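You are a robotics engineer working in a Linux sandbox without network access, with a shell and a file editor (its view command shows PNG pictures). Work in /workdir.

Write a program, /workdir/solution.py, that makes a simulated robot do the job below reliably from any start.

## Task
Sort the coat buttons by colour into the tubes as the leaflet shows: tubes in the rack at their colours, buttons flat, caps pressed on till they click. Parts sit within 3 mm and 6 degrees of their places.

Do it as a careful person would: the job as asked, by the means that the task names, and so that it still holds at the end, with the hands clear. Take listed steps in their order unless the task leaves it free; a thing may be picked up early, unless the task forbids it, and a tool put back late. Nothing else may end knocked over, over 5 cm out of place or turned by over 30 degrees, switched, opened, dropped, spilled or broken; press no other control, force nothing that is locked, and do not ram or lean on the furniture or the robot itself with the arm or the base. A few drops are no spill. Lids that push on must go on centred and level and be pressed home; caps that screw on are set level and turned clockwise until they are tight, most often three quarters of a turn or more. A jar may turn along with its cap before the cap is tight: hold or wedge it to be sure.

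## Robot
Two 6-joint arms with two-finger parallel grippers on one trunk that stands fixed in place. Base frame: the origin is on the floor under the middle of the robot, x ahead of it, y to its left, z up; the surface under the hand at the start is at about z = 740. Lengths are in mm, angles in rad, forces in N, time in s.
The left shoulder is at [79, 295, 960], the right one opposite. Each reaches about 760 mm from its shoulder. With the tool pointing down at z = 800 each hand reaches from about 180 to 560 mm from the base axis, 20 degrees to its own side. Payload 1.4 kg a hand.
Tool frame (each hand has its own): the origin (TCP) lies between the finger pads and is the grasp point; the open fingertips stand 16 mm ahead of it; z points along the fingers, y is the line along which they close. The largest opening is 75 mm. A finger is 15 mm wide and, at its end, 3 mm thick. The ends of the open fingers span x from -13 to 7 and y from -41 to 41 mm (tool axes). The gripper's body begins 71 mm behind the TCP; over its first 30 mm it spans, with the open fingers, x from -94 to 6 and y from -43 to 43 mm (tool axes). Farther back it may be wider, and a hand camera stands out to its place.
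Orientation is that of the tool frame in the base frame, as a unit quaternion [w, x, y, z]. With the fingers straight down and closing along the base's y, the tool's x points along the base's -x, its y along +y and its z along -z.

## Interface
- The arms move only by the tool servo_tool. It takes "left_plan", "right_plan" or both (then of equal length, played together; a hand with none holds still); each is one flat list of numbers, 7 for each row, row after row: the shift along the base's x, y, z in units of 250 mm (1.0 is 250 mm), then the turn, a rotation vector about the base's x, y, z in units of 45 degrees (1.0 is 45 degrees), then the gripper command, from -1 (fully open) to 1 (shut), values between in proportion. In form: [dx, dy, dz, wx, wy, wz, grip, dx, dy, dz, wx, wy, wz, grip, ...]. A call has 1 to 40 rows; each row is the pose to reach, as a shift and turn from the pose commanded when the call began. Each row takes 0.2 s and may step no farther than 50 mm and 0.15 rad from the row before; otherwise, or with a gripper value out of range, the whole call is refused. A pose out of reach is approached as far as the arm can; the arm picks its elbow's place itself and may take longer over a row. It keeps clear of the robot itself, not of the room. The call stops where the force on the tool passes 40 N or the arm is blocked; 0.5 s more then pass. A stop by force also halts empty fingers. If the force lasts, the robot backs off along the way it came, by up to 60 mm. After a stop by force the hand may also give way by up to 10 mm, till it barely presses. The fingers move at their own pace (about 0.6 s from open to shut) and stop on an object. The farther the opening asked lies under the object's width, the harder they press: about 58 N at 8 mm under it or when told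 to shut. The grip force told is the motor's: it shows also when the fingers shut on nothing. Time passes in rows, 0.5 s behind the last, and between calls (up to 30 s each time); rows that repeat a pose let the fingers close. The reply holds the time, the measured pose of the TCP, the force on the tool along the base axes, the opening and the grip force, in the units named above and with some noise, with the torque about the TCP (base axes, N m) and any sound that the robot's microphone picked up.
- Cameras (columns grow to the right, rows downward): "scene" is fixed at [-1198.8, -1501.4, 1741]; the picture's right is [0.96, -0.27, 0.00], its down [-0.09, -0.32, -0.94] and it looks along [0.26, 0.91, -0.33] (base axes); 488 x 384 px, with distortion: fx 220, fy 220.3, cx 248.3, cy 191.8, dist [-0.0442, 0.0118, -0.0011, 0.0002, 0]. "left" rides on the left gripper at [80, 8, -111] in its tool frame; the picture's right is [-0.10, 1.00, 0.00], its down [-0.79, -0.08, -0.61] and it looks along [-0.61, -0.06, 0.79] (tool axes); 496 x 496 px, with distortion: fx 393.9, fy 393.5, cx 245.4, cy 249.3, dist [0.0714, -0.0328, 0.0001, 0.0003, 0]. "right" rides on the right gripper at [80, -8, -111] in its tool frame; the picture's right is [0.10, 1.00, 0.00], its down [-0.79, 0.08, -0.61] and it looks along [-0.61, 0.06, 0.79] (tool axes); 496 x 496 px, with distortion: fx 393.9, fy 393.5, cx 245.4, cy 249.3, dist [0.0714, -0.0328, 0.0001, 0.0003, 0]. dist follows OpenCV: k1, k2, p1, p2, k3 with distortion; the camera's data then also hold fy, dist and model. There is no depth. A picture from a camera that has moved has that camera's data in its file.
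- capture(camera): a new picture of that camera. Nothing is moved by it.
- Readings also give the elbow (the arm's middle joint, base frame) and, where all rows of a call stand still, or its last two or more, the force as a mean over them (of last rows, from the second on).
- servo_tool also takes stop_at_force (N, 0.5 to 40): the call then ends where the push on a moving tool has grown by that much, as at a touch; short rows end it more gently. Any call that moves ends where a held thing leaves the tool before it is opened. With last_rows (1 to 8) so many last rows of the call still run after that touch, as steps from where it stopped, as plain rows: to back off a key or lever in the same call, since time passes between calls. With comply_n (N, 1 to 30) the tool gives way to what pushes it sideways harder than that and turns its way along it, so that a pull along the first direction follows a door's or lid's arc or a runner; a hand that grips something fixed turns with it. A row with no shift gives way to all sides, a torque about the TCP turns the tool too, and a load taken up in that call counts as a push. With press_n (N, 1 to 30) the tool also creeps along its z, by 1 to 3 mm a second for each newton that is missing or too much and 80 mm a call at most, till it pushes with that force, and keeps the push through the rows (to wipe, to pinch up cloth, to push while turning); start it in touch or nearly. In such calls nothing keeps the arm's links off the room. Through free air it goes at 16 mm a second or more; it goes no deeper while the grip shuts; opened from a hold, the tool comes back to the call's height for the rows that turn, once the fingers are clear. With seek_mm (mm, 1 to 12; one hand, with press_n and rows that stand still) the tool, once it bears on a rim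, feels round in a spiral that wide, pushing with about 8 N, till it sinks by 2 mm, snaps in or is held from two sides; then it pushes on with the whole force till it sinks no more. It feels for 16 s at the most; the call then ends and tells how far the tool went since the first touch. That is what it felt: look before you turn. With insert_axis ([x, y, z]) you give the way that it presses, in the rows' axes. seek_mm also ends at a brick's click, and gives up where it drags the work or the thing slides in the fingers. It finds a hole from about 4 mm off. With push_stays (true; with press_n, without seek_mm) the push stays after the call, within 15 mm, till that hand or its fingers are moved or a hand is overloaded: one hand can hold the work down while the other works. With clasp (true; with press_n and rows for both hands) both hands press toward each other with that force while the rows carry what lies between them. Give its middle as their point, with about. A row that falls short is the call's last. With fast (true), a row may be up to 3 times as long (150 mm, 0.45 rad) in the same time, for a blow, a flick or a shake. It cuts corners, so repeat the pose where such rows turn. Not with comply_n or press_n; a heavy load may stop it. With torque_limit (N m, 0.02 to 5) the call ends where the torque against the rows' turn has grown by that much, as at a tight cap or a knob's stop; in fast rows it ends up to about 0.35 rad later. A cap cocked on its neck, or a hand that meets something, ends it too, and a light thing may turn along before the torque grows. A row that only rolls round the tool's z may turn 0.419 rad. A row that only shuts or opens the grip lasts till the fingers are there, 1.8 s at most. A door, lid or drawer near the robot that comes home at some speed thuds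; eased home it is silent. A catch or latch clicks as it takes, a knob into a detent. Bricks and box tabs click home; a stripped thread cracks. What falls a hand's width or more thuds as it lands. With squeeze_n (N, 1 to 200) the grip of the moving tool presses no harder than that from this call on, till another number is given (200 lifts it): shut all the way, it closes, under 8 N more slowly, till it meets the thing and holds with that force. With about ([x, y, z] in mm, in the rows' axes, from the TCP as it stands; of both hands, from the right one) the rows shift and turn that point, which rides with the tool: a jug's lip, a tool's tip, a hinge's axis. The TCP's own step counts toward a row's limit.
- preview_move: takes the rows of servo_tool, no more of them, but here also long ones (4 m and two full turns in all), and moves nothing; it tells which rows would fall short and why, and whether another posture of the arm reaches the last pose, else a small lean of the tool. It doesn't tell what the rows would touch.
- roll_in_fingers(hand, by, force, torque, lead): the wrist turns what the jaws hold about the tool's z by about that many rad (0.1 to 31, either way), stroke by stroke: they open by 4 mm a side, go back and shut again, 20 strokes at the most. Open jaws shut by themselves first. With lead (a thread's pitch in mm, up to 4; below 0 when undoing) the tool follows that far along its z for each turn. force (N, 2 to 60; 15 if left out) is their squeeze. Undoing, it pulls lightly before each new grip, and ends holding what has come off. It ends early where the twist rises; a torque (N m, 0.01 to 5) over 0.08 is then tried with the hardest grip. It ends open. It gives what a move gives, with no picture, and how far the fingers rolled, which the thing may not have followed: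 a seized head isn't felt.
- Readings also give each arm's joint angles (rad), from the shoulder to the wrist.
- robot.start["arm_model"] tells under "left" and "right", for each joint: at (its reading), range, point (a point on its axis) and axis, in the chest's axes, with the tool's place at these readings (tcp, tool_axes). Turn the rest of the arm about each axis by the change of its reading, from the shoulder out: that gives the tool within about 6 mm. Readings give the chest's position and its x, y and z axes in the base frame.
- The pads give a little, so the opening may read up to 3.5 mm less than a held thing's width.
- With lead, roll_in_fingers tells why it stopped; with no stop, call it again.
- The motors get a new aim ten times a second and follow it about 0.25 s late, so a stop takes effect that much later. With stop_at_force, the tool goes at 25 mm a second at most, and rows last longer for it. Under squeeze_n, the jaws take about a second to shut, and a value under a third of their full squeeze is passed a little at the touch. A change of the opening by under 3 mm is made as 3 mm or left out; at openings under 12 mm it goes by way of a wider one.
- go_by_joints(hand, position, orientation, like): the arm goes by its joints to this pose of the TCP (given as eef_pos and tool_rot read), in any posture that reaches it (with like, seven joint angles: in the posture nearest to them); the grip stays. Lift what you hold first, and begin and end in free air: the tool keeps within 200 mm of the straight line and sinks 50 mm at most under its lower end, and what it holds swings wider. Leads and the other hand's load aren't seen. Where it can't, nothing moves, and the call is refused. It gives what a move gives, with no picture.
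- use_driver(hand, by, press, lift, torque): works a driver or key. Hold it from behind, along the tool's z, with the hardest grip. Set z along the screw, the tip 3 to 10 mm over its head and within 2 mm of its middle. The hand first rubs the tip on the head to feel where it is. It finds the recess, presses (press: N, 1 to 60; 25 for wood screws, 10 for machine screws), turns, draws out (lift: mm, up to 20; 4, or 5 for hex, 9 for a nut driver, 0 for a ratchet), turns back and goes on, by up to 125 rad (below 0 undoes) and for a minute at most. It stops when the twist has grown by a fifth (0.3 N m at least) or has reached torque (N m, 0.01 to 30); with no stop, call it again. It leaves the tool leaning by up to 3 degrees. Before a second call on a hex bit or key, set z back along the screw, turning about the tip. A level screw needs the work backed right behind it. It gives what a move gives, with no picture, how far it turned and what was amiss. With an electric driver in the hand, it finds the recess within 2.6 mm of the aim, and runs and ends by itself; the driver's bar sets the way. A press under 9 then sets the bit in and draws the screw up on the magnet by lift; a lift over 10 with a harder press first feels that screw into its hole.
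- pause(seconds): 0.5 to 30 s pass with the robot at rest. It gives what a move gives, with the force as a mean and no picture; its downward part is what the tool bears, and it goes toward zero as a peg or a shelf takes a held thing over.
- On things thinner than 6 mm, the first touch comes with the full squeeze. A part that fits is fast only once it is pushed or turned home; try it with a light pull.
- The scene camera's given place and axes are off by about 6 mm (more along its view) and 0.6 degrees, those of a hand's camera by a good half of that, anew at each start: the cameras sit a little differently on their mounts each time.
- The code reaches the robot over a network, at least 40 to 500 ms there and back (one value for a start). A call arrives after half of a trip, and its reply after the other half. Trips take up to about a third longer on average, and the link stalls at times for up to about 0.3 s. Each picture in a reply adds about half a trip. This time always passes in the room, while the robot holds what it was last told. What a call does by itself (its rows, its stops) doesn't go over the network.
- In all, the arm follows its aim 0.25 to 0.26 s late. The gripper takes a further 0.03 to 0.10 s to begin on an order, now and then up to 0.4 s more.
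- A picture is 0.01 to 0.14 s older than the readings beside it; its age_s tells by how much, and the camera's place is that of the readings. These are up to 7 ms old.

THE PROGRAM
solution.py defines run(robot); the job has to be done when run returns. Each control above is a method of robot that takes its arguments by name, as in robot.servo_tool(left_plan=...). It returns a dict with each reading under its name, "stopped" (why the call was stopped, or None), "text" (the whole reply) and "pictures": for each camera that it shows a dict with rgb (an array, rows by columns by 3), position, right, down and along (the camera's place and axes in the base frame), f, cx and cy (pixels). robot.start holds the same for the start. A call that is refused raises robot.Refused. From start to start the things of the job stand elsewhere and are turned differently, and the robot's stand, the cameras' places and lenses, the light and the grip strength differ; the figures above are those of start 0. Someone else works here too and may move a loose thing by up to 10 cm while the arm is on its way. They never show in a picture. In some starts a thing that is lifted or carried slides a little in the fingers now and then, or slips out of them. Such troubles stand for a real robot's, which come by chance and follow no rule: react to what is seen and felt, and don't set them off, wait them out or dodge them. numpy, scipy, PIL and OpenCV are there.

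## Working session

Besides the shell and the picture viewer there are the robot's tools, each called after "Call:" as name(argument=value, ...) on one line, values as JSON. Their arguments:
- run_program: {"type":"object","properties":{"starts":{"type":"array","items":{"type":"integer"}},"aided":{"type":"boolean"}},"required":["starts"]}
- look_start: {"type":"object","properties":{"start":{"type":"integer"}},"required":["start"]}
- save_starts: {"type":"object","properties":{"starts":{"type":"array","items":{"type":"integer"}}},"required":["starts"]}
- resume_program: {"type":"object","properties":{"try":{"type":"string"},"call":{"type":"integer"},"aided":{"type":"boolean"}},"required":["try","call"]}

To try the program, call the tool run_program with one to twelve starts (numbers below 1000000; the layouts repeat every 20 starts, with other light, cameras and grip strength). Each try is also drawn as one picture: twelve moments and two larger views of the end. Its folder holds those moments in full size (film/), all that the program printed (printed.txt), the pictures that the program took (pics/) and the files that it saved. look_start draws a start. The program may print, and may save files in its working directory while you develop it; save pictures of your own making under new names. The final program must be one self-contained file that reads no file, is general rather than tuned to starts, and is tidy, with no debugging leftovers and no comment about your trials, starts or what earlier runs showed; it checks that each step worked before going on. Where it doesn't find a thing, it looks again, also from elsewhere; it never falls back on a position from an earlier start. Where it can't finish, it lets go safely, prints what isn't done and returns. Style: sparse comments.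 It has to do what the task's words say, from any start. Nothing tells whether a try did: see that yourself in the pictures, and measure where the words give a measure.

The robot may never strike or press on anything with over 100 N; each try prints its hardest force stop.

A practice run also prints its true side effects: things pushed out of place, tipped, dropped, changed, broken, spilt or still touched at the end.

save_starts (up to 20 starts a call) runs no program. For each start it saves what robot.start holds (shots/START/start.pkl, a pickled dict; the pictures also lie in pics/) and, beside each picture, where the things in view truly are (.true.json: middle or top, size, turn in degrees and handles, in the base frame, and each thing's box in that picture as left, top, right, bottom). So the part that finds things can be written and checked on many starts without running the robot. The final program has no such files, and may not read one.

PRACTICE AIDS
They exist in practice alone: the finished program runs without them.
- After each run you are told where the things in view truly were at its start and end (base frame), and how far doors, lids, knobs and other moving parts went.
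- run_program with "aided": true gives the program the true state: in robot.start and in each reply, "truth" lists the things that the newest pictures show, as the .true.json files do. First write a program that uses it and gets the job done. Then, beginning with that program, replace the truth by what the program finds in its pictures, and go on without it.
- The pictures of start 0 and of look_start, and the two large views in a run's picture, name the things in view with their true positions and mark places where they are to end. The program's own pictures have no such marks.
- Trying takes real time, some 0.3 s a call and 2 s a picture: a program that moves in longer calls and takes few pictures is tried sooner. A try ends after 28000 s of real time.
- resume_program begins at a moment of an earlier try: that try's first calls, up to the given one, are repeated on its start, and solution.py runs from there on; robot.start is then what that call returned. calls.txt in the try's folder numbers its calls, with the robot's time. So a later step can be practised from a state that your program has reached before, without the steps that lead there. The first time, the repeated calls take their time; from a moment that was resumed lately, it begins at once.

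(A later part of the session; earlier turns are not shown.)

```bash
cd /workdir && sed -n 315,585p src/e_job.py
```

```text
                yield heading, high, low

    def heading_to(self, hand, t, pitch, fits=lambda heading: True, **options):
        for heading, high, low in self.approaches(hand, t, pitch, **options):
            if fits(heading):
                self.make_way_for(hand)
                if hand.can_follow([high, low]):
                    return heading
        return None

    def nearest_first(self, t):
        return sorted(self.hands, key=lambda hand: norm(t - hand.chain.shoulder))

    def easiest(self, t):
        """The hand that reaches the point t with the least lean of the fingers, and that pitch."""
        hands = self.nearest_first(t)
        return next(((hand, pitch) for pitch in self.PITCHES for hand in hands if any(self.approaches(hand, t, pitch))),
                    (hands[0], self.PITCHES[-1]))

    def plan(self, part, goal):
        """The hand, the heading and the least pitch with which a part can be taken and set down level; or None."""
        def room_for_fingers(heading):
            across = attitude(heading, 0)[:, 1] * (part.kind.radius + 8)
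            others = [other for other in self.loose if other.sightings > 1
                      and norm((other.t - part.t)[:2]) > other.kind.radius + part.kind.radius - 6]
            return (all(abs(np.sin(heading - blocked)) > 0.5 for blocked in part.blocked)
                    and all(norm((finger - other.t)[:2]) > other.kind.radius + 8
                            for finger in (part.t + across, part.t - across) for other in others))

        start, end = (t + UP * part.kind.grip_height for t in (part.t, goal))
        for pitch in self.PITCHES:
            for hand in self.nearest_first(part.t):
                if all(any(self.approaches(hand, t, pitch)) for t in (start, end)):
                    heading = self.heading_to(hand, start, pitch, room_for_fingers)
                    if heading is not None and self.heading_to(hand, end, pitch) is not None:
                        return hand, heading, pitch
        return None

    def see_again(self, hand, part):
        """Renew a part's place from a close picture and tell its colour; one that is gone is forgotten."""
        view = hand.look()
        if part.kind is BUTTON:
            t = locate_button(view, part.t, np.eye(3), reach=(20, 20))
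            colour = None if t is None else colour_of(view, BUTTON, t) or part.colour
        elif part.kind is FALLEN:
            fit = max((fit_fallen_tube(view, part.t + rolled * part.R[:, 1], yaw_of(part.R) + np.array([0, -0.3, 0.3]))
                       for rolled in (0, -14, 14, -28, 28)), key=lambda fit: fit.count)
            dbg('print', text=f'  fallen share {fit.share:.2f} yaw {np.degrees(yaw_of(fit.R)):.0f}')  #dbg
            t, part.R, colour = fit.t, fit.R, part.colour if fit.share > 0.55 else None
        else:
            found = find_parts(view, part.kind, part.t, 22, part.base + np.arange(-9, 10, 3), play=3.0)
            t, colour = (found[0].t, found[0].colour) if found else (None, None)
        dbg('print', text=f'  see {part} ' + (f'{colour} {t - part.t} z {t[2]:.1f}' if colour else 'GONE'))  #dbg
        if colour:
            part.t = t
        else:
            self.loose.remove(part)
        return colour

    def feel_floor(self, hand, part, p, R):
        """Touch down beside a button, as pictures don't tell its height finely enough; tells whether that worked."""
        for _ in range(3):
            self.come_down(hand, p + UP * 7, R, within=1.8, height=2.0)
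            self.sink(hand, p, R, depth=11, within=2.0, newtons=2.0)
            if hand.touch() > 2.0:
                break
        floor, push = self.lowest(hand, *hand.pose()), hand.touch()
        dbg('print', text=f'  floor {floor - part.t[2]:.1f}')  #dbg
        if abs(floor - part.base) > 10:
            return False
        part.t[2] = floor
        seen = self.see_again(hand, part)
        # Under the touch the arm gives a little more than it reads.
        part.t += push * rot(UP * heading_of(R)) @ [1.2 * np.sin(pitch_of(R)), 0, 0.2]
        hand.relax()
        return bool(seen)

    def lies_well(self, hand, button, tolerance):
        """Whether a gripped button has its widest ring on the pads, and its foot clear of the fingers' ends."""
        p, R = hand.pose()
        t = locate_button(hand.look(), button.t, np.eye(3), reach=(8, 8))
        button.t = button.t if t is None else t
        x, _, z = (button.t + UP * 3.2 - p) @ R - TIP
        clearance = self.lowest(hand, p, R) - button.t[2]
        dbg('print', text=f'  lies x {x:.1f} z {z:.1f} clearance {clearance:.1f}')  #dbg
        return -9 < x < tolerance and z < tolerance and clearance > 1.1 - tolerance

    def grip(self, hand, part, heading, pitch):
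        """Shut the fingers on a part, and anew if they hold it poorly; tells whether they have it."""
        kind = part.kind
        for attempt in range(4):
            p, R = grip_pose(part.t + UP * kind.grip_height, heading, pitch)
            if not self.come_to_rest(hand, p, R, within=1.8, height=0.7 if kind is BUTTON else 1.5):
                break
            hand.jaws(0, rows=6, squeeze_n=kind.squeeze)
            dbg('print', text=f'  grip miss {hand.miss(p, R) @ rot(UP * heading)} width {hand.width}')  #dbg
            spans = -6.5 < hand.width - 2 * kind.radius < 1.5
            if spans and (kind is not BUTTON or self.lies_well(hand, part, 0.2 + 0.25 * attempt)):
                return True
            hand.jaws(2 * kind.radius + 12)
            if not spans:
                break
        return False

    def take(self, part, colour, hand, heading, pitch):
        """Grip a part, if a close look shows it there and of this colour; tells whether it did."""
        def pose(height):
            return grip_pose(part.t + UP * height, heading, pitch)

        kind = part.kind
        dbg('print', text=f'pick {part} {hand.name} pitch {np.degrees(pitch):.0f} swing {heading - hand.bearing(part.t):.1f}')  #dbg
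        hand.set_jaws(2 * kind.radius + 12)
        part.sightings = 0  # should the arm be stopped on its way, the part is not tried again unseen
        self.travel(hand, *pose(max(50, kind.height + 30)))
        part.sightings = 2
        part.colour, part.sure = self.see_again(hand, part), True
        if part.colour != colour or (kind is FALLEN and abs(np.sin(yaw_of(part.R) - heading)) > 0.25):
            return False
        self.come_down(hand, *pose(max(15, kind.height + 7)), within=2.5, height=3.5)
        if not self.see_again(hand, part):
            return False
        height_known = kind is not BUTTON or self.feel_floor(hand, part, *pose(0))
        if not (height_known and self.grip(hand, part, heading, pitch)):
            hand.relax()
            part.blocked = part.blocked[-1:] + [heading]
            raise Trouble(f"the fingers did not get hold of the {part}")
        self.loose.remove(part)
        p, R = hand.pose()
        hand.gripped, hand.span, hand.source = (part.t - p) @ R * [1, 0, 1], hand.width, part.t
        hand.held = Part(kind, colour, hand.gripped, R.T @ rot(UP * heading))
        return True

    def pick(self, kind, colour, goal):
        """Take a part. One that would need the fingers to lean far is handed on by way of the table."""
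        for part in self.candidates(kind, colour):
            plan = self.plan(part, goal)
            pitch = plan[2] if plan else np.inf
            legs = pitch > 0.5 and [self.easiest(t + UP * kind.grip_height) for t in (part.t, goal)]
            if legs and pitch > 0.1 + max(least for _, least in legs):
                spot = self.free_spot(legs)
                relay = spot is not None and self.plan(part, spot)
                dbg('print', text=f'relay {np.degrees(pitch):.0f} {spot}')  #dbg
                if relay and relay[2] < pitch - 0.1:
                    if not self.take(part, colour, *relay):
                        continue
                    part = self.put_down(relay[0], spot)
                    plan = self.plan(part, goal)
            if plan is None:
                dbg('print', text=f'no plan {part} {part.t}')  #dbg
                self.loose.remove(part)
            elif self.take(part, colour, *plan):
                return plan[0]
        if kind is TUBE and any(self.stand_up(tube) for tube in islice(self.fallen_tubes(colour), 3)):
            raise Trouble(f"the {colour} tube had fallen over")
        raise Trouble(f"no loose {colour} {kind.name} is to be seen within reach")

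    # Setting a part down

    def see_held_button(self, hand, view):
        """Note how far a button has rolled along the fingers' ends; its height in them is known from the touch."""
        held, (p, R) = hand.held, view.tool
        t = locate_button(view, p + R @ hand.gripped, R @ held.R, reach=(9, 1))
        if t is not None:
            held.t = (t - p) @ R
            colour = colour_of(view, BUTTON, t, R @ held.R)
            if colour and not held.may_be(colour):
                held.colour = colour
                raise Trouble(f"the fingers took a {colour} button that lay under the one wanted")
        dbg('print', text=f'  held {(held.t - hand.gripped) @ held.R}')  #dbg

    def see_held(self, hand, view):
        """Note where a tube or cap is in the fingers; it may have slid or turned."""
        held, (p, R) = hand.held, view.tool
        axes, pads = np.kron(np.eye(2), R @ held.R), np.array([3.0, 0, 13])

        def fit(slide, turn, sigmas, start):
            turned = rot([0, turn, 0])
            t = p + R @ (pads + turned @ (hand.gripped - pads)) - UP * slide
            return Fit(view, held.kind.edges, t,
                       R @ turned @ held.R, axes @ spread(*sigmas) @ axes.T, start, faint=0.55)

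        best = fit(0, 0, (1.2, 0.5, 1.2, 0.01, 0.012, 0.01), 3.5)
        dbg('print', text=f'  held {((best.t - p) @ R - hand.gripped) @ held.R} tilt {np.degrees(best.x[3:] @ R)[1]:.1f} share {best.share:.2f} seen {best.seen:.2f} w {hand.width}')  #dbg
        if best.share < 0.75:
            moved = max((fit(slide, turn, (3, 0.7, 3, 0.03, 0.15, 0.01), 7)
                         for slide in (0, 4) for turn in (0, -0.2, 0.2)), key=lambda f: f.count)
            dbg('print', text=f'  wide {((moved.t - p) @ R - hand.gripped) @ held.R} tilt {np.degrees(rotvec(R.T @ moved.R @ held.R.T))} share {moved.share:.2f} n {best.count} {moved.count}')  #dbg
            if moved.count > 1.3 * best.count and moved.share > 0.6:
                best, hand.gripped, held.R = moved, (moved.t - p) @ R, R.T @ moved.R
        if best.share > 0.5:
            held.t = (best.t - p) @ R

    def see_tube(self, hand, view, colour, rack):
        prior, free = spread(0.7, 0.7, 0.4, 0.015, 0.015, 0.001), view.without(self.load_hulls(hand, view), 2)
        return Fit(view, seated_tube_edges, self.hole(colour, rack), rack[1], prior, start=2.5, free=free)

    def level_pitch(self, hand):
        up = hand.held.R[:, 2]
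        return np.arctan2(-up[0], -up[2])

    def aim(self, hand, colour):
        """Look at the load and its place; gives the middle of the hole's or tube's mouth, or None."""
        view = hand.look()
        rack = self.see_rack(hand, view)
        if rack is None:
            return None
        (self.see_held_button if hand.held.kind is BUTTON else self.see_held)(hand, view)
        mouth = self.hole(colour, rack) + UP * HOLE_DEPTH
        if hand.held.kind is not TUBE:
            fit = self.see_tube(hand, view, colour, rack)
            dbg('print', text=f'  tube {fit.x[:3] @ rot(UP * heading_of(view.tool[1]))} tilt {np.degrees(fit.x[3:5])} share {fit.share:.2f} seen {fit.seen:.2f}') if fit.share < 0.75 or norm(fit.x[:2]) > 1 else None  #dbg
            mouth = fit.t + fit.R[:, 2] * TUBE.height
        dbg('aim', rel=view.tool[0] + view.tool[1] @ hand.held.t - mouth, heading=heading_of(view.tool[1]), pitch=pitch_of(view.tool[1]), kind=hand.held.kind.name, colour=colour, hole=self.hole(colour), truth=REC.truth)  #dbg
        dbg('print', text=f'  aim off {(view.tool[0] + view.tool[1] @ hand.held.t - mouth) @ rot(UP * heading_of(view.tool[1]))}')  #dbg
        return mouth

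    def bring(self, hand, colour):
        """Carry the load to just above its place; gives the mouth's middle and the attitude that has the load level."""
        for _ in range(4):
            top, pitch = self.hole(colour) + UP * TUBE.height, self.level_pitch(hand)
            self.lift(hand)
            heading = self.heading_to(hand, top - UP * 14 * (hand.held.kind is TUBE), pitch, elbow=0.4)
            if heading is None:
                raise Trouble(f"the {hand.held} can't be set down level as it is held")
            R = attitude(heading, pitch)
            self.travel(hand, top + UP * 25 - R @ hand.held.t, R)
            mouth = self.aim(hand, colour)
            if mouth is not None and abs(self.level_pitch(hand) - pitch) < hand.held.kind.tilt:
                self.come_down(hand, mouth + UP * 8 - R @ hand.held.t, R, within=2.0, height=3.0)
                mouth = self.aim(hand, colour)
            if mouth is None:
                self.find_rack(hand)
            elif abs(self.level_pitch(hand) - pitch) < hand.held.kind.tilt:
                return mouth, R
        raise Trouble(f"the place for the {hand.held} is not to be seen")

    def fit_in(self, hand, colour, depth, least, within):
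        """Lower the load into or over its place, until a picture shows it at least so deep and so near the middle."""
        mouth = None
        # Leaning fingers that come to rest on a tube's rim slide ahead on it.
        drift = np.clip(5 * (self.level_pitch(hand) - 0.27), 0, 1.2) * (hand.held.kind is BUTTON)
        for attempt in range(7):
            if mouth is None:
                mouth, R = self.bring(hand, colour)
            ahead = rot(UP * heading_of(R))[:, 0]
            self.sink(hand, mouth - drift * ahead - R @ hand.held.t, R, depth, within=0.7, newtons=1.5 + 0.3 * attempt)
            hand.relax()
            mouth = self.aim(hand, colour)
            if mouth is None or abs(self.level_pitch(hand) - pitch_of(R)) > hand.held.kind.tilt:
                mouth = None
                continue
            p = mouth - R @ hand.held.t
            miss = hand.miss(p, R)
            if -miss[2] > least and norm(miss[:2]) < np.clip(0.9 - 0.55 * miss[2], 0.9, within) + 0.1 * attempt:
                return
            dbg('print', text='  NOT IN')  #dbg
            drift = np.clip(drift + 0.3 * np.clip(miss @ ahead, -2, 2), -1.2, 2)
            for _ in range(4):
                if hand.miss(p, R)[2] < 3:
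                    self.step(hand, p + miss * [1, 1, 0] + UP * 5, R)
        raise Trouble(f"the {hand.held} does not go into its place")

    def let_go(self, hand):
        """Open the fingers and draw them up."""
        part, hand.held = hand.held, None
        hand.jaws(2 * part.kind.radius + 12)
        self.lift(hand)

    def set_down(self, hand, spot, R):
        """Lower the load on to the table in this attitude and let go; gives where its foot came to be."""
        p = spot - R @ hand.held.t
```

```bash
cd /workdir && cat src/c_parts.py; ls; ls runs 2>/dev/null | tail -5
```

```text
class Kind:
    """A round part. Arcs are (radius, height, from, to), in degrees from the side that faces the eye."""

    def __init__(self, name, profile, least, arcs, paint, grip_height, squeeze, tilt, solid=True):
        self.name, self.profile, self.solid = name, np.array(profile, float), solid
        self.radius, self.height = self.profile.max(0)
        self.least, self.arcs, self.paint = least, arcs, paint
        self.grip_height, self.squeeze = grip_height, squeeze
        self.tilt = tilt  # how far off level it may be put in its place

    @staticmethod
    def sweep(arcs, eye):
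        facing = np.arctan2(eye[1], eye[0])
        return [circle(r, z, facing + np.radians(np.arange(a, b, 5.0) + 2.5)) for r, z, a, b in arcs]

    def edges(self, eye):
        pieces = self.sweep(self.arcs, eye)
        if self.solid:
            angles = np.radians(np.arange(0, 360, 4.0))
            r, z = self.profile.T
            toward = eye[0] * np.cos(angles) + eye[1] * np.sin(angles)
            k = ((r - toward[:, None]) / np.maximum(eye[2] - z, 1)).argmax(1)
            pieces.append(circle(r[k], z[k], angles))
        return joined(pieces)

    def hull(self, t, R):
        return np.vstack([ring(0, r, z) for r, z in self.profile]) @ R.T + t


BUTTON = Kind("button", [(12.3, 0.2), (13.62, 1.52), (14, 3.2), (13.13, 5.28), (11.5, 6)], least=0.75,
              arcs=[], paint=[(8, 5, 0, 360), (12, 5.5, 0, 360), (14, 3.5, -60, 60)],
              grip_height=1.9, squeeze=30, tilt=0.17)
TUBE = Kind("tube", [(18, 0), (18, 38)], least=0.6,
            arcs=[(18, 37.6, 70, 290), (15.05, 37.5, 0, 360), (18.05, 13.55, -80, 80), (18.15, 20.4, -80, 80),
                  (18, 20.4, 100, 260), (18, 0.65, -80, 80)],
            paint=[(18.1, 17, -50, 50)], grip_height=24, squeeze=15, tilt=0.07, solid=False)
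CAP = Kind("cap", [(21.2, 0.4), (21.4, 12.8), (19.3, 15)], least=0.72,
           arcs=[(21.4, 12.9, -70, 70), (19.4, 15, -80, 80)],
           paint=[(10, 15, 0, 360), (20.4, 14, -90, 90), (21.5, 9, -60, 60)],
           grip_height=4.6, squeeze=20, tilt=0.07)


FALLEN = Kind("fallen tube", [(18, 0), (18, 36)], least=None, arcs=[], paint=[], grip_height=11, squeeze=20, tilt=None)


def fallen_tube_edges(eye):
    """A tube on its side, with the foot under its middle and the mouth along x."""
    axes, bottom = rot([0, np.pi / 2, 0]), np.array([-TUBE.height / 2, 0, TUBE.radius])
    eye = (eye - bottom) @ axes
    pieces = Kind.sweep([(18, z, -80, 80) for z in (0.65, 13.55, 20.4, 37.6)] + [(15.05, 37.5, -60, 60)], eye)
    flanks = circle(18, 0, np.arctan2(eye[1], eye[0]) + np.array([-1.5, 1.5]))[0]
    points, tangents = joined(pieces + [segment(foot, foot + UP * TUBE.height, 1.5) for foot in flanks])
    return points @ axes.T + bottom, tangents @ axes.T


def seated_tube_edges(eye):
    return joined(Kind.sweep(TUBE.arcs[:-1], eye))


def outline_scores(view, kind, places):
    """How well the picture's edges run along those of such a part, stood at each of these places: 0 to 1."""
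    blur = max(0.6, 0.5 * view.K[0, 0] / norm(view.p - places.mean(0)))
    image = cv2.GaussianBlur(np.sqrt(view.image + 5), (0, 0), blur)
    gx, gy = (cv2.Sobel(image, cv2.CV_32F, *d, scale=blur / 8) for d in ((1, 0), (0, 1)))
    c, s = (gx * gx - gy * gy).sum(2), 2 * (gx * gy).sum(2)
    free = np.float32(view.free)
    field = np.dstack([c * free / (np.hypot(c, s) + 0.01), s * free / (np.hypot(c, s) + 0.01), free])
    facing = (view.p - places) @ [1, 1j, 0]
    eye = np.array([np.median(np.abs(facing)), 0, view.p[2] - places[0, 2]])
    facing /= np.abs(facing) + 1e-9
    points, tangents = (a[::3] for a in kind.edges(eye))
    total = seen = 0
    for point, tangent in zip(points, tangents):
        spot, along = facing * complex(*point[:2]), facing * complex(*tangent[:2])
        spot = places + np.c_[spot.real, spot.imag, np.full(len(places), point[2])]
        uv = view.project(spot)
        along = (view.project(spot + 0.3 * np.c_[along.real, along.imag, 0 * along.real]) - uv) @ [1, 1j]
        wave = -(along / (np.abs(along) + 1e-9)) ** 2
        found = sample(field, uv)
        total, seen = total + found[:, 0] * wave.real + found[:, 1] * wave.imag, seen + found[:, 2]
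    return total / np.maximum(seen, 0.8 * len(points))


class Part:
    """A part with the middle of its foot at t and its axes R."""

    def __init__(self, kind, colour, t, R=np.eye(3)):
        self.kind, self.colour, self.t, self.R = kind, colour, t, R
        self.base = t[2]  # the height of what it is taken to stand on
        self.sure = False  # from afar, yellow and cream look alike
        self.sightings = 1
        self.blocked = []  # headings in which the fingers did not get down to it

    def may_be(self, colour):
        return colour == self.colour or (not self.sure and {colour, self.colour} == {"yellow", "cream"})

    def __str__(self):
        return f"{self.colour} {self.kind.name}"


def colour_masks(image):
    hue, saturation, _ = np.moveaxis(cv2.cvtColor(np.float32(image), cv2.COLOR_RGB2HSV), -1, 0)
    warm = (15 < hue) & (hue < 85) & (saturation > 0.07)
    return dict(blue=(205 < hue) & (hue < 260) & (saturation > 0.3), pink=(hue > 305) & (saturation > 0.25),
                yellow=warm & (saturation > 0.39), cream=warm & (saturation <= 0.39))


def paint_at(view, points):
    uv = view.project(points)
    return sample(view.paint, uv)[sample(view.free, uv) > 0] + 3


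def is_overexposed(view, kind, t):
    paint = paint_at(view, ring(t, 0.7 * kind.radius, kind.height))
    return len(paint) > 0 and np.median(paint) > 0.9 * view.glare


def is_pictured(view, kind, t):
    """Whether there is wood around this place, as there is around the caps in the leaflet's pictures."""
    paint = paint_at(view, np.vstack([ring(t, kind.radius + gap, kind.height / 2) for gap in (4, 8)]))
    if not len(paint):
        return False
    hue, saturation, _ = cv2.cvtColor(paint[None], cv2.COLOR_RGB2HSV)[0].T
    return np.mean((10 < hue) & (hue < 50) & (saturation > 0.22)) > 0.15


def colour_at(view, points):
    """The colour that shows best at these points, where gloss has not whitened it; or None."""
    paint = paint_at(view, points)
    if len(paint) < 8:
        return None
    saturation = 1 - paint.min(1) / paint.max(1)
    best = np.median(paint[saturation >= np.percentile(saturation, 70)], 0)
    return next((colour for colour, mask in colour_masks([[best]]).items() if mask.any()), None)


def colour_of(view, kind, t, R=np.eye(3)):
    return colour_at(view, joined(kind.sweep(kind.paint, (view.p - t) @ R))[0] @ R.T + t)


def labels_agree(view, t, R):
    """Whether the labels in view have their colours, as they would not on a rack taken one hole off."""
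    patch = np.array([(u, v, 0) for u in range(-12, 13, 4) for v in (-35, -31, -27)])
    found = [(colour_at(view, (patch + [hole[0], 0, 0]) @ R.T + t), colour) for colour, hole in HOLES.items()]
    return sum(2 * (seen == colour) - 1 for seen, colour in found if seen in ("blue", "pink")) >= 0


def find_parts(view, kind, middle, reach, bases, play=2.0):
    """Parts of one kind that stand upright about this place at about one of these heights, the clearest first."""
    close = reach < 60
    pitch, least = (1.0, kind.least - 0.12) if close else (1.5, kind.least)
    x, y = np.meshgrid(*[middle[i] + np.arange(-reach, reach, pitch) for i in (0, 1)])
    fits = []
    for base in bases:
        places, scores = np.stack([x, y, np.full_like(x, base)], -1), np.zeros(x.shape, np.float32)
        shown = (sample(view.free, view.project(places)) > 0) | close
        if shown.any():
            scores[shown] = outline_scores(view, kind, places[shown])
        peaks = (scores == cv2.dilate(scores, np.ones((int(24 / pitch) + 1,) * 2))) & (scores > least)
        fits += [Fit(view, kind.edges, guess, np.eye(3), spread(3, 3, play, 0.005, 0.005, 0.001), start=2.5)
                 for guess in places[peaks]]
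    parts = []
    for fit in sorted(fits, key=lambda fit: -fit.share):
        colour = colour_of(view, kind, fit.t) or (kind.solid and is_overexposed(view, kind, fit.t) and "cream")
        dbg('cand', kind=kind.name, share=fit.share, seen=fit.seen, t=fit.t, colour=colour, dist=norm(view.p - fit.t))  #dbg
        if (colour and fit.seen > 0.6 and fit.share > (0.33 if kind.solid else 0.58)
                and (close or not is_pictured(view, kind, fit.t))
                and all(norm((fit.t - part.t)[:2]) > kind.radius for part in parts)):
            parts.append(Part(kind, colour, fit.t))
    return parts


def fit_fallen_tube(view, t, headings):
    """The best fit of a tube that lies about t with its mouth about one of these ways."""
    def fit(t, R, play, start):
        return Fit(view, fallen_tube_edges, t, R, spread(play, play, 3, 0.005, 0.005, 0.25), start)

    rough = max((fit(t, rot(UP * heading), 6, 10) for heading in headings), key=lambda fit: fit.count)
    return max((fit(rough.t + shift * rough.R[:, 0], rot(UP * turn) @ rough.R, 2, 2.5)
                for turn, shift in ((0, 0), (np.pi, 0), (np.pi, -4), (0, -4))), key=lambda fit: fit.count)


def find_fallen_tubes(view, colour, middle, reach):
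    """Tubes on their sides about this place, looked for where a patch as small as a band has the colour."""
    origin = middle[:2] - reach
    image, valid = view.top_down(origin, (2 * reach,) * 2, 1.0, TRAY_Z + 32)
    masks = colour_masks(image + 3)
    mask = masks[colour] | masks["cream"] & (colour == "yellow")
    _, _, stats, centres = cv2.connectedComponentsWithStats(np.uint8(mask & valid))
    parts = []
    for stat, centre in zip(stats, centres):
        if 70 < stat[cv2.CC_STAT_AREA] < 700:
            fit = fit_fallen_tube(view, np.r_[origin + centre, TRAY_Z], np.arange(12) * np.pi / 6)
            dbg('print', text=f'  fallen? {fit.t} share {fit.share:.2f} seen {fit.seen:.2f}')  #dbg
            if fit.share > 0.63 and fit.seen > 0.7:
                parts.append(Part(FALLEN, colour, fit.t, fit.R))
    return parts


def find_holes(view, t, R=np.eye(3), reach=(1.25, 1.25)):
    """How clearly three of the four holes show of a button that lies about t, and where it lies by them."""
    pitch, radius = 0.25, 3.9
    steps = np.round(np.array(reach) / pitch).astype(int)
    x, y = np.meshgrid(*[np.arange(-n - 28, n + 29) * pitch for n in steps])
    patch = np.log(sample(view.image.max(2), view.project(t + np.stack([x, y, 0 * x + 4.3], -1) @ R.T)) + 20)
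    around = np.round(8 * circle(1, 0, np.arange(8) * np.pi / 4)[0][:, :2]).astype(int)
    dark = np.sort([np.roll(patch, shift, (0, 1)) for shift in around], 0)[1] - patch
    shifts = np.stack(np.meshgrid(*[np.arange(-n, n + 1) for n in steps]), -1).reshape(-1, 1, 1, 2)
    angles = np.radians(np.arange(0, 90, 5))[:, None] + np.arange(4) * np.pi / 2
    holes = steps + 28 + shifts + radius / pitch * np.stack([np.cos(angles), np.sin(angles)], -1)
    depths = np.sort(sample(dark, holes), -1)
    best = depths[..., :3].mean(-1).max(1).argmax()
    return depths[..., 1].max(), t + R @ np.r_[shifts[best, 0, 0] * pitch, 0]


def locate_button(view, t, R, reach):
    """The middle of the foot of a button that lies near t, in the plane of t; or None."""
    score, t = find_holes(view, t, R, reach)
    dbg('print', text=f'  holes {score:.2f}') if score < 0.2 else None  #dbg
    if score < 0.1:
        return None
    axes = np.kron(np.eye(2), R)
    return Fit(view, BUTTON.edges, t, R, axes @ spread(0.3, 0.3, 0.05, 0.01, 0.01, 0.01) @ axes.T, 1.7, faint=0.55).t


def plain_table(view, middle):
    """Points of the table about this place, with how far around each it is bare."""
    origin, pitch = middle[:2] - 200, 2.0
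    image, valid = view.top_down(origin, (200, 200), pitch, TABLE_Z)
    grey = valid & (image.min(2) > 0.78 * image.max(2)) & (image.max(2) > 50)
    shade = cv2.GaussianBlur(np.log(image.mean(2) + 20), (0, 0), 1)
    smooth = np.hypot(*np.gradient(shade)) < 0.025
    room = cv2.distanceTransform(np.pad(np.uint8(grey & smooth), 1), cv2.DIST_L2, 5)[1:-1, 1:-1] * pitch
    return [(np.r_[origin + pitch * np.array([i, j]), TABLE_Z], room[j, i])
            for j in range(0, 200, 5) for i in range(0, 200, 5)]
__pycache__
dev
pics
runs
shots
solution.py
src
start0
047_start515
047_start516
047_start517
047_start518
047_start519
```

```bash
cd /workdir && cat runs/047_start519/printed.txt; echo ----; cat runs/047_start514/printed.txt; echo; sed -n 175,216p runs/047_start519/calls.txt | cut -c1-170; echo; sed -n 170,206p runs/047_start514/calls.txt | cut -c1-170; ls runs/047_start519 runs/047_start519/pics | head -80; cat dev/pics.py dev/mkres.py dev/b_stir.py
```

```text
Trouble: the pink tube does not stand in its hole
Trouble: no loose pink tube is to be seen within reach
Trouble: no loose pink tube is to be seen within reach
Trouble: no loose pink tube is to be seen within reach
Trouble: no loose pink tube is to be seen within reach
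Trouble: no loose pink tube is to be seen within reach
Trouble: no loose pink tube is to be seen within reach
Not done: the pink tube is not in the rack; the pink tube has 0 of its 3 buttons; the pink cap has not clicked
----
Trouble: the yellow tube slipped out of the fingers
Trouble: no loose yellow tube is to be seen within reach
Trouble: no loose yellow tube is to be seen within reach
Trouble: no loose yellow tube is to be seen within reach
Trouble: no loose yellow tube is to be seen within reach
Trouble: no loose yellow tube is to be seen within reach
Trouble: no loose yellow tube is to be seen within reach
Not done: the yellow tube is not in the rack; the yellow tube has 0 of its 3 buttons; the yellow cap has not clicked

175 189.0 s servo_tool
176 189.8 s servo_tool
177 190.6 s servo_tool
178 191.5 s servo_tool
179 191.6 s capture
180 193.2 s servo_tool
181 194.3 s servo_tool
182 194.4 s capture
183 196.5 s servo_tool
184 197.2 s servo_tool
185 197.3 s capture
186 200.2 s servo_tool
187 200.9 s servo_tool
188 201.0 s capture
189 203.9 s servo_tool
190 203.9 s capture
191 206.5 s servo_tool
192 206.6 s capture
193 209.4 s servo_tool
194 209.4 s capture
195 212.1 s servo_tool
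196 212.1 s capture
197 215.2 s servo_tool
198 215.2 s capture
199 216.9 s go_by_joints
200 218.9 s servo_tool
201 219.0 s capture
202 221.7 s servo_tool
203 221.8 s capture
204 225.3 s servo_tool
205 225.4 s capture
206 228.6 s servo_tool
207 228.6 s capture
208 231.3 s servo_tool
209 231.3 s capture
210 235.2 s servo_tool
211 235.3 s capture
212 238.1 s servo_tool
213 238.2 s capture
214 242.5 s servo_tool
215 243.3 s go_by_joints
216 245.8 s servo_tool

170 209.3 s go_by_joints
171 212.9 s servo_tool
172 212.9 s preview_move
173 213.0 s preview_move
174 217.0 s servo_tool
175 218.0 s servo_tool
176 218.0 s capture
177 219.4 s servo_tool
178 220.2 s go_by_joints
179 222.8 s servo_tool
180 222.8 s capture
181 225.4 s servo_tool
182 225.5 s capture
183 228.1 s servo_tool
184 228.1 s capture
185 230.9 s servo_tool
186 230.9 s capture
187 234.2 s servo_tool
188 234.3 s capture
189 237.4 s servo_tool
190 237.5 s capture
191 240.0 s servo_tool
192 240.1 s capture
193 243.4 s servo_tool
194 243.5 s capture
195 246.7 s servo_tool
196 246.8 s capture
197 249.3 s servo_tool
198 249.4 s capture
199 253.1 s servo_tool
200 253.2 s capture
201 255.8 s servo_tool
202 255.8 s capture
203 260.3 s servo_tool
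204 262.9 s servo_tool
205 262.9 s capture
206 265.5 s servo_tool
runs/047_start519:
calls.txt
film
film.png
pics
printed.txt
solution.py

runs/047_start519/pics:
000_left.json
000_left.png
000_right.json
000_right.png
000_scene.json
000_scene.png
003_left.json
003_left.png
006_left.json
006_left.png
008_left.json
008_left.png
010_left.json
010_left.png
013_left.json
013_left.png
015_left.json
015_left.png
017_left.json
017_left.png
020_left.json
020_left.png
022_left.json
022_left.png
025_left.json
025_left.png
027_left.json
027_left.png
030_left.json
030_left.png
032_left.json
032_left.png
036_left.json
036_left.png
041_right.json
041_right.png
043_right.json
043_right.png
046_right.json
046_right.png
048_right.json
048_right.png
050_right.json
050_right.png
053_right.json
053_right.png
055_right.json
055_right.png
057_right.json
057_right.png
060_right.json
060_right.png
063_right.json
063_right.png
066_right.json
066_right.png
070_right.json
070_right.png
072_right.json
072_right.png
075_right.json
075_right.png
077_right.json
077_right.png
081_right.json
081_right.png
087_right.json
087_right.png
091_right.json
091_right.png
1005_left.json
import sys,glob,cv2,numpy as np,os
run,size,cols=sys.argv[1],int(sys.argv[2]),int(sys.argv[3]); a,b=int(sys.argv[4]),int(sys.argv[5]); ims=[]
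for f in sorted(glob.glob(f'/workdir/runs/{run}/pics/*.png'),key=lambda f:int(os.path.basename(f).split('_')[0])):
    n=int(os.path.basename(f).split('_')[0])
    if a<=n<=b:
        im=cv2.resize(cv2.imread(f)[20:330,93:403],(size,size),interpolation=cv2.INTER_AREA); cv2.putText(im,str(n),(3,16),0,.55,(0,0,255),2); ims.append(im)
ims+=[np.zeros_like(ims[0])]*(-len(ims)%cols)
cv2.imwrite('/workdir/dev/'+(sys.argv[6] if len(sys.argv)>6 else 'm0')+'.png',np.vstack([np.hstack(ims[i:i+cols]) for i in range(0,len(ims),cols)]))
import pickle,sys,numpy as np
run,body=sys.argv[1],open(sys.argv[2]).read()
log,_=pickle.load(open(f'/workdir/runs/{run}/log.pkl','rb'))
s=log[0][2]
def plain(x):
    if isinstance(x,dict): return {k:plain(v) for k,v in x.items() if k not in('rgb','text','truth')}
    if isinstance(x,np.ndarray): return x.tolist()
    if isinstance(x,(list,tuple)): return [plain(v) for v in x]
    if isinstance(x,np.generic): return x.item()
    return x
open('/workdir/dev/x_res.py','w').write(f'''
START0={plain(s)!r}
def resumed(robot):
    now=robot.start; robot.start=START0
    job=Job(robot)
    if 'left_eef_pos' not in now: now=robot.pause(seconds=0.5)
    for h in job.hands:
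        h.q=np.array(now[h.name+'_joint angles'])[Chain.JOINTS]; h.read(now); h.q_aim=h.q_goal=h.q
        h.aim,h.aim_age=h.chain.forward(h.q)[:2],np.inf
        job.lift(h); h.jaws(75)
    return job
'''+body)
def run(robot):
    job=resumed(robot)
    hand=getattr(job,HAND)
    job.in_rack={c:0 for c in COLOURS}
    job.calibrate(hand)
    print('landed',job.has_landed(hand,COL,range(1,3)))
    for reach in (4.0,5.0,5.5):
        job.attempt(job.stir,hand,COL,reach)
        l=job.has_landed(hand,COL,range(1,4))
        print('landed',l)
        if l: break
```

```bash
cd /workdir && cat src/a_geom.py src/b_view.py
```

```text
"""Sort coat buttons into tubes by colour: tubes into the rack, buttons in, caps pressed on.

The joint readings are some degrees off, so each arm is calibrated against the rack as its camera
sees it, and every grasp and release is aimed from a close picture.
"""
from collections import Counter
from itertools import islice

import cv2
import numpy as np
from scipy.spatial.transform import Rotation

UP = np.array([0.0, 0.0, 1.0])
COLOURS = ("blue", "yellow", "pink", "cream")  # the leaflet's order, also along the rack
BUTTON_COUNT = dict(blue=3, yellow=3, pink=3, cream=2)

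TABLE_Z, TRAY_Z, RACK_Z = 740.0, 744.0, 764.0
HOLE_DEPTH, TUBE_FLOOR, CAP_DEPTH = 12.0, 4.0, 8.7
CARRY_Z = 835.0  # aimed at this height, a load clears capped tubes though the arm sags
STAND_X, STAND_Z = 172.0, 852.0  # front edge of the beam that carries the arms
RACK_HALF = (140.0, 40.0)
HOLES = {c: np.array([u, 6.0, 0.0]) for c, u in zip(COLOURS, (-99.0, -33.0, 33.0, 99.0))}
LABEL_HALF, LABEL_BACK = 19.0, -22.0

MAX_OPENING = 75.0
TIP = np.array([6.0, 0.0, 16.0])  # the fingertips' corner on the camera's side, tool frame
CORNERS = np.array([TIP, TIP - [9, 0, 0]])
DOWN = np.diag([-1.0, 1.0, -1.0])


class Trouble(Exception):
    """A step that did not work out."""


def rot(v):
    return cv2.Rodrigues(np.asarray(v, float))[0]


def rotvec(R):
    return Rotation.from_matrix(R).as_rotvec()


def norm(v):
    return float(np.linalg.norm(v))


def wrap(a):
    return (a + np.pi) % (2 * np.pi) - np.pi


def attitude(heading, pitch):
    """Tool axes with the jaws level and the fingers pitched from straight down toward the heading."""
    return rot(UP * heading) @ rot([0, -pitch, 0]) @ DOWN


def heading_of(R):
    return np.arctan2(-R[0, 1], R[1, 1])


def yaw_of(R):
    return np.arctan2(R[1, 0], R[0, 0])


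def pitch_of(R):
    return np.arctan2(-R[2, 0], -R[2, 2])


class Chain:
    """Nominal kinematics of one arm."""

    JOINTS = [0, 1, 3, 4, 5, 6]

    def __init__(self, model, chest):
        self.rest = np.array(model["at"])[self.JOINTS]
        self.limits = np.array(model["range"])[self.JOINTS]
        self.points = np.array(model["point"])[self.JOINTS] + chest
        axes = np.array(model["axis"])[self.JOINTS]
        self.axes = axes / np.linalg.norm(axes, axis=1)[:, None]
        self.tcp = np.array(model["tcp"]) + chest
        self.tool = Rotation.from_matrix(np.array(model["tool_axes"]).T).as_matrix()
        self.shoulder = self.points[0]

    def forward(self, q):
        """Tool position and axes, and the Jacobian."""
        R, t = np.eye(3), np.zeros(3)
        points, axes = np.empty((6, 3)), np.empty((6, 3))
        for i in range(6):
            points[i], axes[i] = R @ self.points[i] + t, R @ self.axes[i]
            R = R @ rot(self.axes[i] * (q[i] - self.rest[i]))
            t = points[i] - R @ self.points[i]
        p = R @ self.tcp + t
        return p, R @ self.tool, np.vstack([np.cross(axes, p - points).T, axes.T])

    def inverse(self, p, R, q, forward=None):
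        """Joint angles near q that give this pose, or None."""
        weight = np.array([1, 1, 1, 200, 200, 200.0])
        for _ in range(40):
            p1, R1, J = (forward or self.forward)(q)
            error = np.r_[p - p1, rotvec(R @ R1.T)] * weight
            if norm(error) < 0.02:
                return q
            J = J * weight[:, None]
            step = np.linalg.solve(J.T @ J + 10 * np.eye(6), J.T @ error)
            moved = np.clip(q + step * min(1, 0.5 / np.abs(step).max()), *self.limits.T)
            if norm(moved - q) < 1e-6:
                break
            q = moved
        return None


def finger_hulls(width):
    """Convex pieces of the fingers and the gripper's body, in the tool frame."""
    levels = [[(6, 16, 2.2), (-3, 16, 2.2)], [(6.3, -2, 5.5), (-17, -2, 5.5)],
              [(7, -52, 28), (-62, -52, 28)], [(7, -74, 28), (-94, -74, 28)]]
    hulls = [np.array([(x, side * (width / 2 + k * thick), z) for x, z, thick in a + b for k in (0, 1)])
             for side in (1, -1) for a, b in zip(levels, levels[1:])]
    return hulls + [np.array([(x, y, z) for x in (7, -94) for y in (-46, 46) for z in (-64, -95)])]


def sample(image, uv):
    """The image's values at these pixel positions."""
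    flat = np.asarray(uv, np.float32).reshape(-1, 2)
    grid = np.pad(flat, ((0, -len(flat) % 256), (0, 0))).reshape(-1, 256, 2)
    out = cv2.remap(image, grid, None, cv2.INTER_LINEAR, borderValue=0)
    return out.reshape(-1, *image.shape[2:])[:len(flat)].reshape(*uv.shape[:-1], *image.shape[2:])


class View:
    """A picture with the camera's place and a mask of what the gripper leaves free."""

    def __init__(self, picture, white):
        self.K = np.array([[picture["f"], 0, picture["cx"]],
                           [0, picture.get("fy", picture["f"]), picture["cy"]], [0, 0, 1]])
        self.dist = np.array(picture.get("dist", np.zeros(5)), float)
        self.rgb = np.asarray(picture["rgb"], np.float32)
        self.balance(white)
        self.free = np.zeros(self.rgb.shape[:2], np.uint8)
        self.free[2:-2, 2:-2] = 1
        self.p, self.R = np.zeros(3), np.eye(3)

    def balance(self, white):
        """Take out the colour cast. For judging colours, overexposed white is kept white."""
        self.image = cv2.GaussianBlur(self.rgb, (0, 0), 0.7) / np.float32(white)
        self.glare = float(252 / max(white))
        self.paint = np.minimum(self.image, self.glare)

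    def depth(self, points):
        return (points - self.p) @ self.R[:, 2]

    def project(self, points):
        local = (np.asarray(points, float) - self.p) @ self.R
        z = np.maximum(local[..., 2], 1)
        x, y = local[..., 0] / z, local[..., 1] / z
        r2 = np.minimum(x * x + y * y, 1.5)
        k1, k2, p1, p2, k3 = self.dist
        gain = 1 + r2 * (k1 + r2 * (k2 + r2 * k3))
        u = x * gain + 2 * p1 * x * y + p2 * (r2 + 2 * x * x)
        v = y * gain + 2 * p2 * x * y + p1 * (r2 + 2 * y * y)
        uv = np.stack([u * self.K[0, 0] + self.K[0, 2], v * self.K[1, 1] + self.K[1, 2]], -1)
        return np.clip(uv, -5000, 5000)

    def rays(self, uv):
        flat = cv2.undistortPoints(np.asarray(uv, float).reshape(-1, 1, 2), self.K, self.dist).reshape(-1, 2)
        return np.c_[flat, np.ones(len(flat))] @ self.R.T

    def without(self, hulls, margin):
        """The free mask less the outlines of these convex point sets."""
        covered = np.zeros_like(self.free)
        for hull in hulls:
            hull = hull[self.depth(hull) > 10]
            if len(hull) > 2:
                cv2.fillConvexPoly(covered, cv2.convexHull(np.round(self.project(hull)).astype(np.int32)), 1)
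        disc = cv2.getStructuringElement(cv2.MORPH_ELLIPSE, (2 * margin + 1,) * 2)
        return self.free * (cv2.dilate(covered, disc) == 0)

    def top_down(self, origin, size, pitch, z):
        """The picture as laid on the level plane at z, and where it is valid."""
        x, y = np.meshgrid(*[origin[i] + np.arange(size[i]) * pitch for i in (0, 1)])
        points = np.stack([x, y, np.full_like(x, z)], -1)
        uv = self.project(points)
        return sample(self.paint, uv), (sample(self.free, uv) > 0) & (self.depth(points) > 20)


class Fit:
    """Pose of an edge model in a picture, refined from a guess with the covariance `prior`.

    `model(eye)` gives edge points and tangents in the thing's frame, as seen from `eye` in that frame.
    """

    def __init__(self, view, model, t0, R0, prior, start=3.0, free=None, faint=0.8):
        free = view.free if free is None else free
        stiffness = np.linalg.inv(prior)
        x = np.zeros(6)
        scales = [s for s in (14, 10, 7, 5, 3.5, 2.5, 1.7, 1.2) if s <= start] + [1.0, 0.8, 0.8]
        for scale in scales:
            t, R = t0 + x[:3], rot(x[3:]) @ R0
            points, tangents = model((view.p - t) @ R)
            arms = points @ R.T
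            uv = view.project(arms + t)
            along = view.project(arms + t + 0.2 * tangents @ R.T) - uv
            normal = np.c_[along[:, 1], -along[:, 0]] / (np.linalg.norm(along, axis=1)[:, None] + 1e-9)
            shift = np.stack([((view.project(arms + t + 0.1 * e) - uv) * normal).sum(1) * 10 for e in np.eye(3)], 1)
            J = np.c_[shift, np.cross(arms, shift)]
            offset, strength, seen = self.find_edges(view, free, uv, normal, scale)
            seen &= view.depth(arms + t) > 30
            trust = np.clip(strength / faint, 0, 1) ** 2 * seen
            step = np.zeros(6)
            for _ in range(5):
                w = trust / (1 + ((offset - J @ step) / (0.6 * scale)) ** 2) ** 2 / (1.5 * scale) ** 2
                info = J.T @ (J * w[:, None])
                step = np.linalg.solve(info + stiffness, J.T @ (w * offset) - stiffness @ x)
            x = x + step
        self.t, self.R, self.x, self.info = t0 + x[:3], rot(x[3:]) @ R0, x, info
        self.count = int((seen & (trust > 0.2) & (np.abs(offset - J @ step) < 1.0)).sum())
        self.share = self.count / max(1, seen.sum())
        self.seen = seen.mean()

    @staticmethod
    def find_edges(view, free, uv, normal, scale):
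        step = 0.5 if scale < 3 else 1.0
        k = int(np.ceil((2.5 * scale + 2) / step))
        s = np.arange(-k, k + 1) * step
        line = uv[:, None] + normal[:, None] * s[None, :, None]
        ok = sample(free, line) > 0
        values = sample(view.image, line)
        level = cv2.blur(values, (int(8 / step) + 1, 1))
        slope = np.linalg.norm(np.gradient(values, step, axis=1) / np.sqrt(4 * level + 20), axis=2)
        rows = np.arange(len(uv))
        i = np.clip((slope * ok * np.exp(-0.5 * (s / (1.5 * scale + 0.5)) ** 2)).argmax(1), 1, len(s) - 2)
        for _ in range(3):
            here = slope[rows, i]
            i = np.clip(i + (slope[rows, i + 1] > here) - (slope[rows, i - 1] > here), 1, len(s) - 2)
        a, b, c = slope[rows, i - 1], slope[rows, i], slope[rows, i + 1]
        offset = s[i] + step * np.clip(0.5 * (a - c) / np.minimum(a - 2 * b + c, -1e-6), -1, 1)
        near = int(2 / step)
        return offset, b * ok[rows, i], ok[:, k - near:k + near + 1].all(1)


def spread(*sigmas):
    return np.diag(np.array(sigmas, float) ** 2)


def segment(a, b, step):
    a, b = np.array(a, float), np.array(b, float)
    n = max(2, int(norm(b - a) / step))
    return a + (np.arange(n)[:, None] + 0.5) / n * (b - a), np.tile((b - a) / norm(b - a), (n, 1))


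def circle(radius, z, angles):
    c, s = np.cos(angles), np.sin(angles)
    return np.c_[radius * c, radius * s, z + 0 * c], np.c_[-s, c, 0 * c]


def ring(t, radius, z):
    return t + circle(radius, z, np.arange(24) * np.pi / 12)[0]


def joined(pieces):
    return np.vstack([p[0] for p in pieces]), np.vstack([p[1] for p in pieces])


def rack_edges():
    a, b = RACK_HALF
    corners = [(-a, b, 0), (a, b, 0), (a, -b, 0), (-a, -b, 0), (-a, b, 0)]
    pieces = [segment(p, q, 3) for p, q in zip(corners, corners[1:])]
    for u, _, _ in HOLES.values():
        left, right = u - LABEL_HALF, u + LABEL_HALF
        corners = [(left, -b, 0), (left, LABEL_BACK, 0), (right, LABEL_BACK, 0), (right, -b, 0)]
        pieces += [segment(p, q, 2) for p, q in zip(corners, corners[1:])]
    return joined(pieces)


RACK_EDGES = rack_edges()


def rack_model(eye):
    pieces = [RACK_EDGES]
    for hole in HOLES.values():
        away = np.arctan2(*(hole - eye)[1::-1])
        for radius, z, half in ((20, 0, 180), (18.4, -1.6, 80)):
            points, tangents = circle(radius, z, away + np.radians(np.arange(-half, half, 8.0)))
            pieces.append((points + hole, tangents))
    return joined(pieces)


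def search_rack(view):
    """Rough place and turn of the rack: its wood and labels matched in a top-down map."""
    pitch, reach = 3.0, 168.0
    origin = np.array([130.0, -380.0]) - reach
    image, valid = view.top_down(origin, (295, 366), pitch, RACK_Z)
    r, g, b = np.moveaxis(image, -1, 0)
    total = r + g + b + 30
    rg, gb = (r - g) / total, (g - b) / total
    glaring = image.max(2) > view.glare - 3
    wood = ((rg > 0.035) | glaring) & (gb > 0.03) & (r > 60)
    blue, yellow = rg + gb < -0.12 + 0.08 * glaring, (gb > 0.08) & (rg <= 0.035)
    pink = (rg > 0.06 - 0.04 * glaring) & (gb < 0)
    maps = [np.float32(m & valid) for m in (wood, blue, yellow, pink, ~(wood | blue | yellow | pink))]
    x, y = np.meshgrid(*[np.arange(-reach, reach + 1, pitch)] * 2)
    best = (-np.inf, None, None)
    for yaw in np.radians(np.arange(0, 360, 5)):
        u, v = x * np.cos(yaw) + y * np.sin(yaw), y * np.cos(yaw) - x * np.sin(yaw)
        inside = 1.0 * ((abs(u) < RACK_HALF[0]) & (abs(v) < RACK_HALF[1]))
        around = ((abs(u) < RACK_HALF[0] + 15) & (abs(v) < RACK_HALF[1] + 15)) - inside
        labels = [inside * (abs(u - h[0]) < LABEL_HALF) * (v < LABEL_BACK) for h in HOLES.values()]
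        kernels = [inside - around - 1.5 * sum(labels), 3 * labels[0], 3 * labels[1], 3 * labels[2],
                   2 * labels[3] - inside]
        score = sum(cv2.matchTemplate(m, np.float32(k), cv2.TM_CCORR) for m, k in zip(maps, kernels))
        _, top, _, at = cv2.minMaxLoc(score)
        if top > best[0]:
            best = (top, np.r_[origin + reach + np.array(at) * pitch, RACK_Z], yaw)
    return best[0] * pitch ** 2 / (4 * RACK_HALF[0] * RACK_HALF[1]), best[1], best[2]


def fit_rack_widely(view, t, yaw, free=None):
    """The best rack fit from several guesses of the camera's tilt and distance."""
    guesses = [(np.zeros(3), 1.0)] + [(0.07 * np.array([np.cos(a), np.sin(a), 0]), k)
                                      for a in np.arange(4) * np.pi / 2 for k in (0.95, 1.05)]
    best = None
    for tilt, k in guesses:
        fit = Fit(view, rack_model, view.p + (t - view.p) * k, rot(tilt) @ rot(UP * yaw),
                  spread(25, 25, 25, 0.08, 0.08, 0.08), start=10, free=free)
        if best is None or fit.count > best.count:
            best = fit
        if best.share > 0.93:
            break
    return best


def table_white(view):
    """The camera's colour cast, from the grey that fills most of the picture."""
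    pixels = view.rgb[view.free > 0]
    pixels = pixels[(pixels.min(1) > 70) & (pixels.max(1) < 245)]
    tint = pixels / pixels.mean(1, keepdims=True)
    tint = tint[np.abs(tint - 1).max(1) < 0.25]
    if len(tint) < 2000:
        return np.ones(3)
    white = np.median(tint, 0)
    for _ in range(5):
        white = np.median(tint[np.argsort(np.abs(tint - white).sum(1))[:len(tint) // 3]], 0)
    return white


def fingertip_pixel(view, guess, outward):
    """Where a fingertip's dark outline ends against the table, to a part of a pixel; or None."""
    grey = view.rgb.mean(2)
    across = np.array([-outward[1], outward[0]])
    a, b = np.meshgrid(np.arange(-32, 32, 0.25), np.arange(-32, 40, 0.25))
    patch = sample(grey, guess + a[..., None] * across - b[..., None] * outward)
    dark, bright = np.percentile(patch, 4), np.median(patch[:40])
    if bright < dark + 35:
        return None
    _, labels = cv2.connectedComponents(np.uint8(patch < (dark + bright) / 2))
    base = labels[-1][labels[-1] > 0]
    if not len(base):
        return None
    finger = labels == np.bincount(base).argmax()
    widths = finger.sum(1) / 4
    top = int(np.argmax(widths >= 3.5))
    if top < 8 or top + 24 >= len(widths) or not 5 < widths[top + 16] < 16:
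        return None
    middle = a[top + 6:top + 12][finger[top + 6:top + 12]].mean()
    return guess + middle * across - b[top, 0] * outward
```

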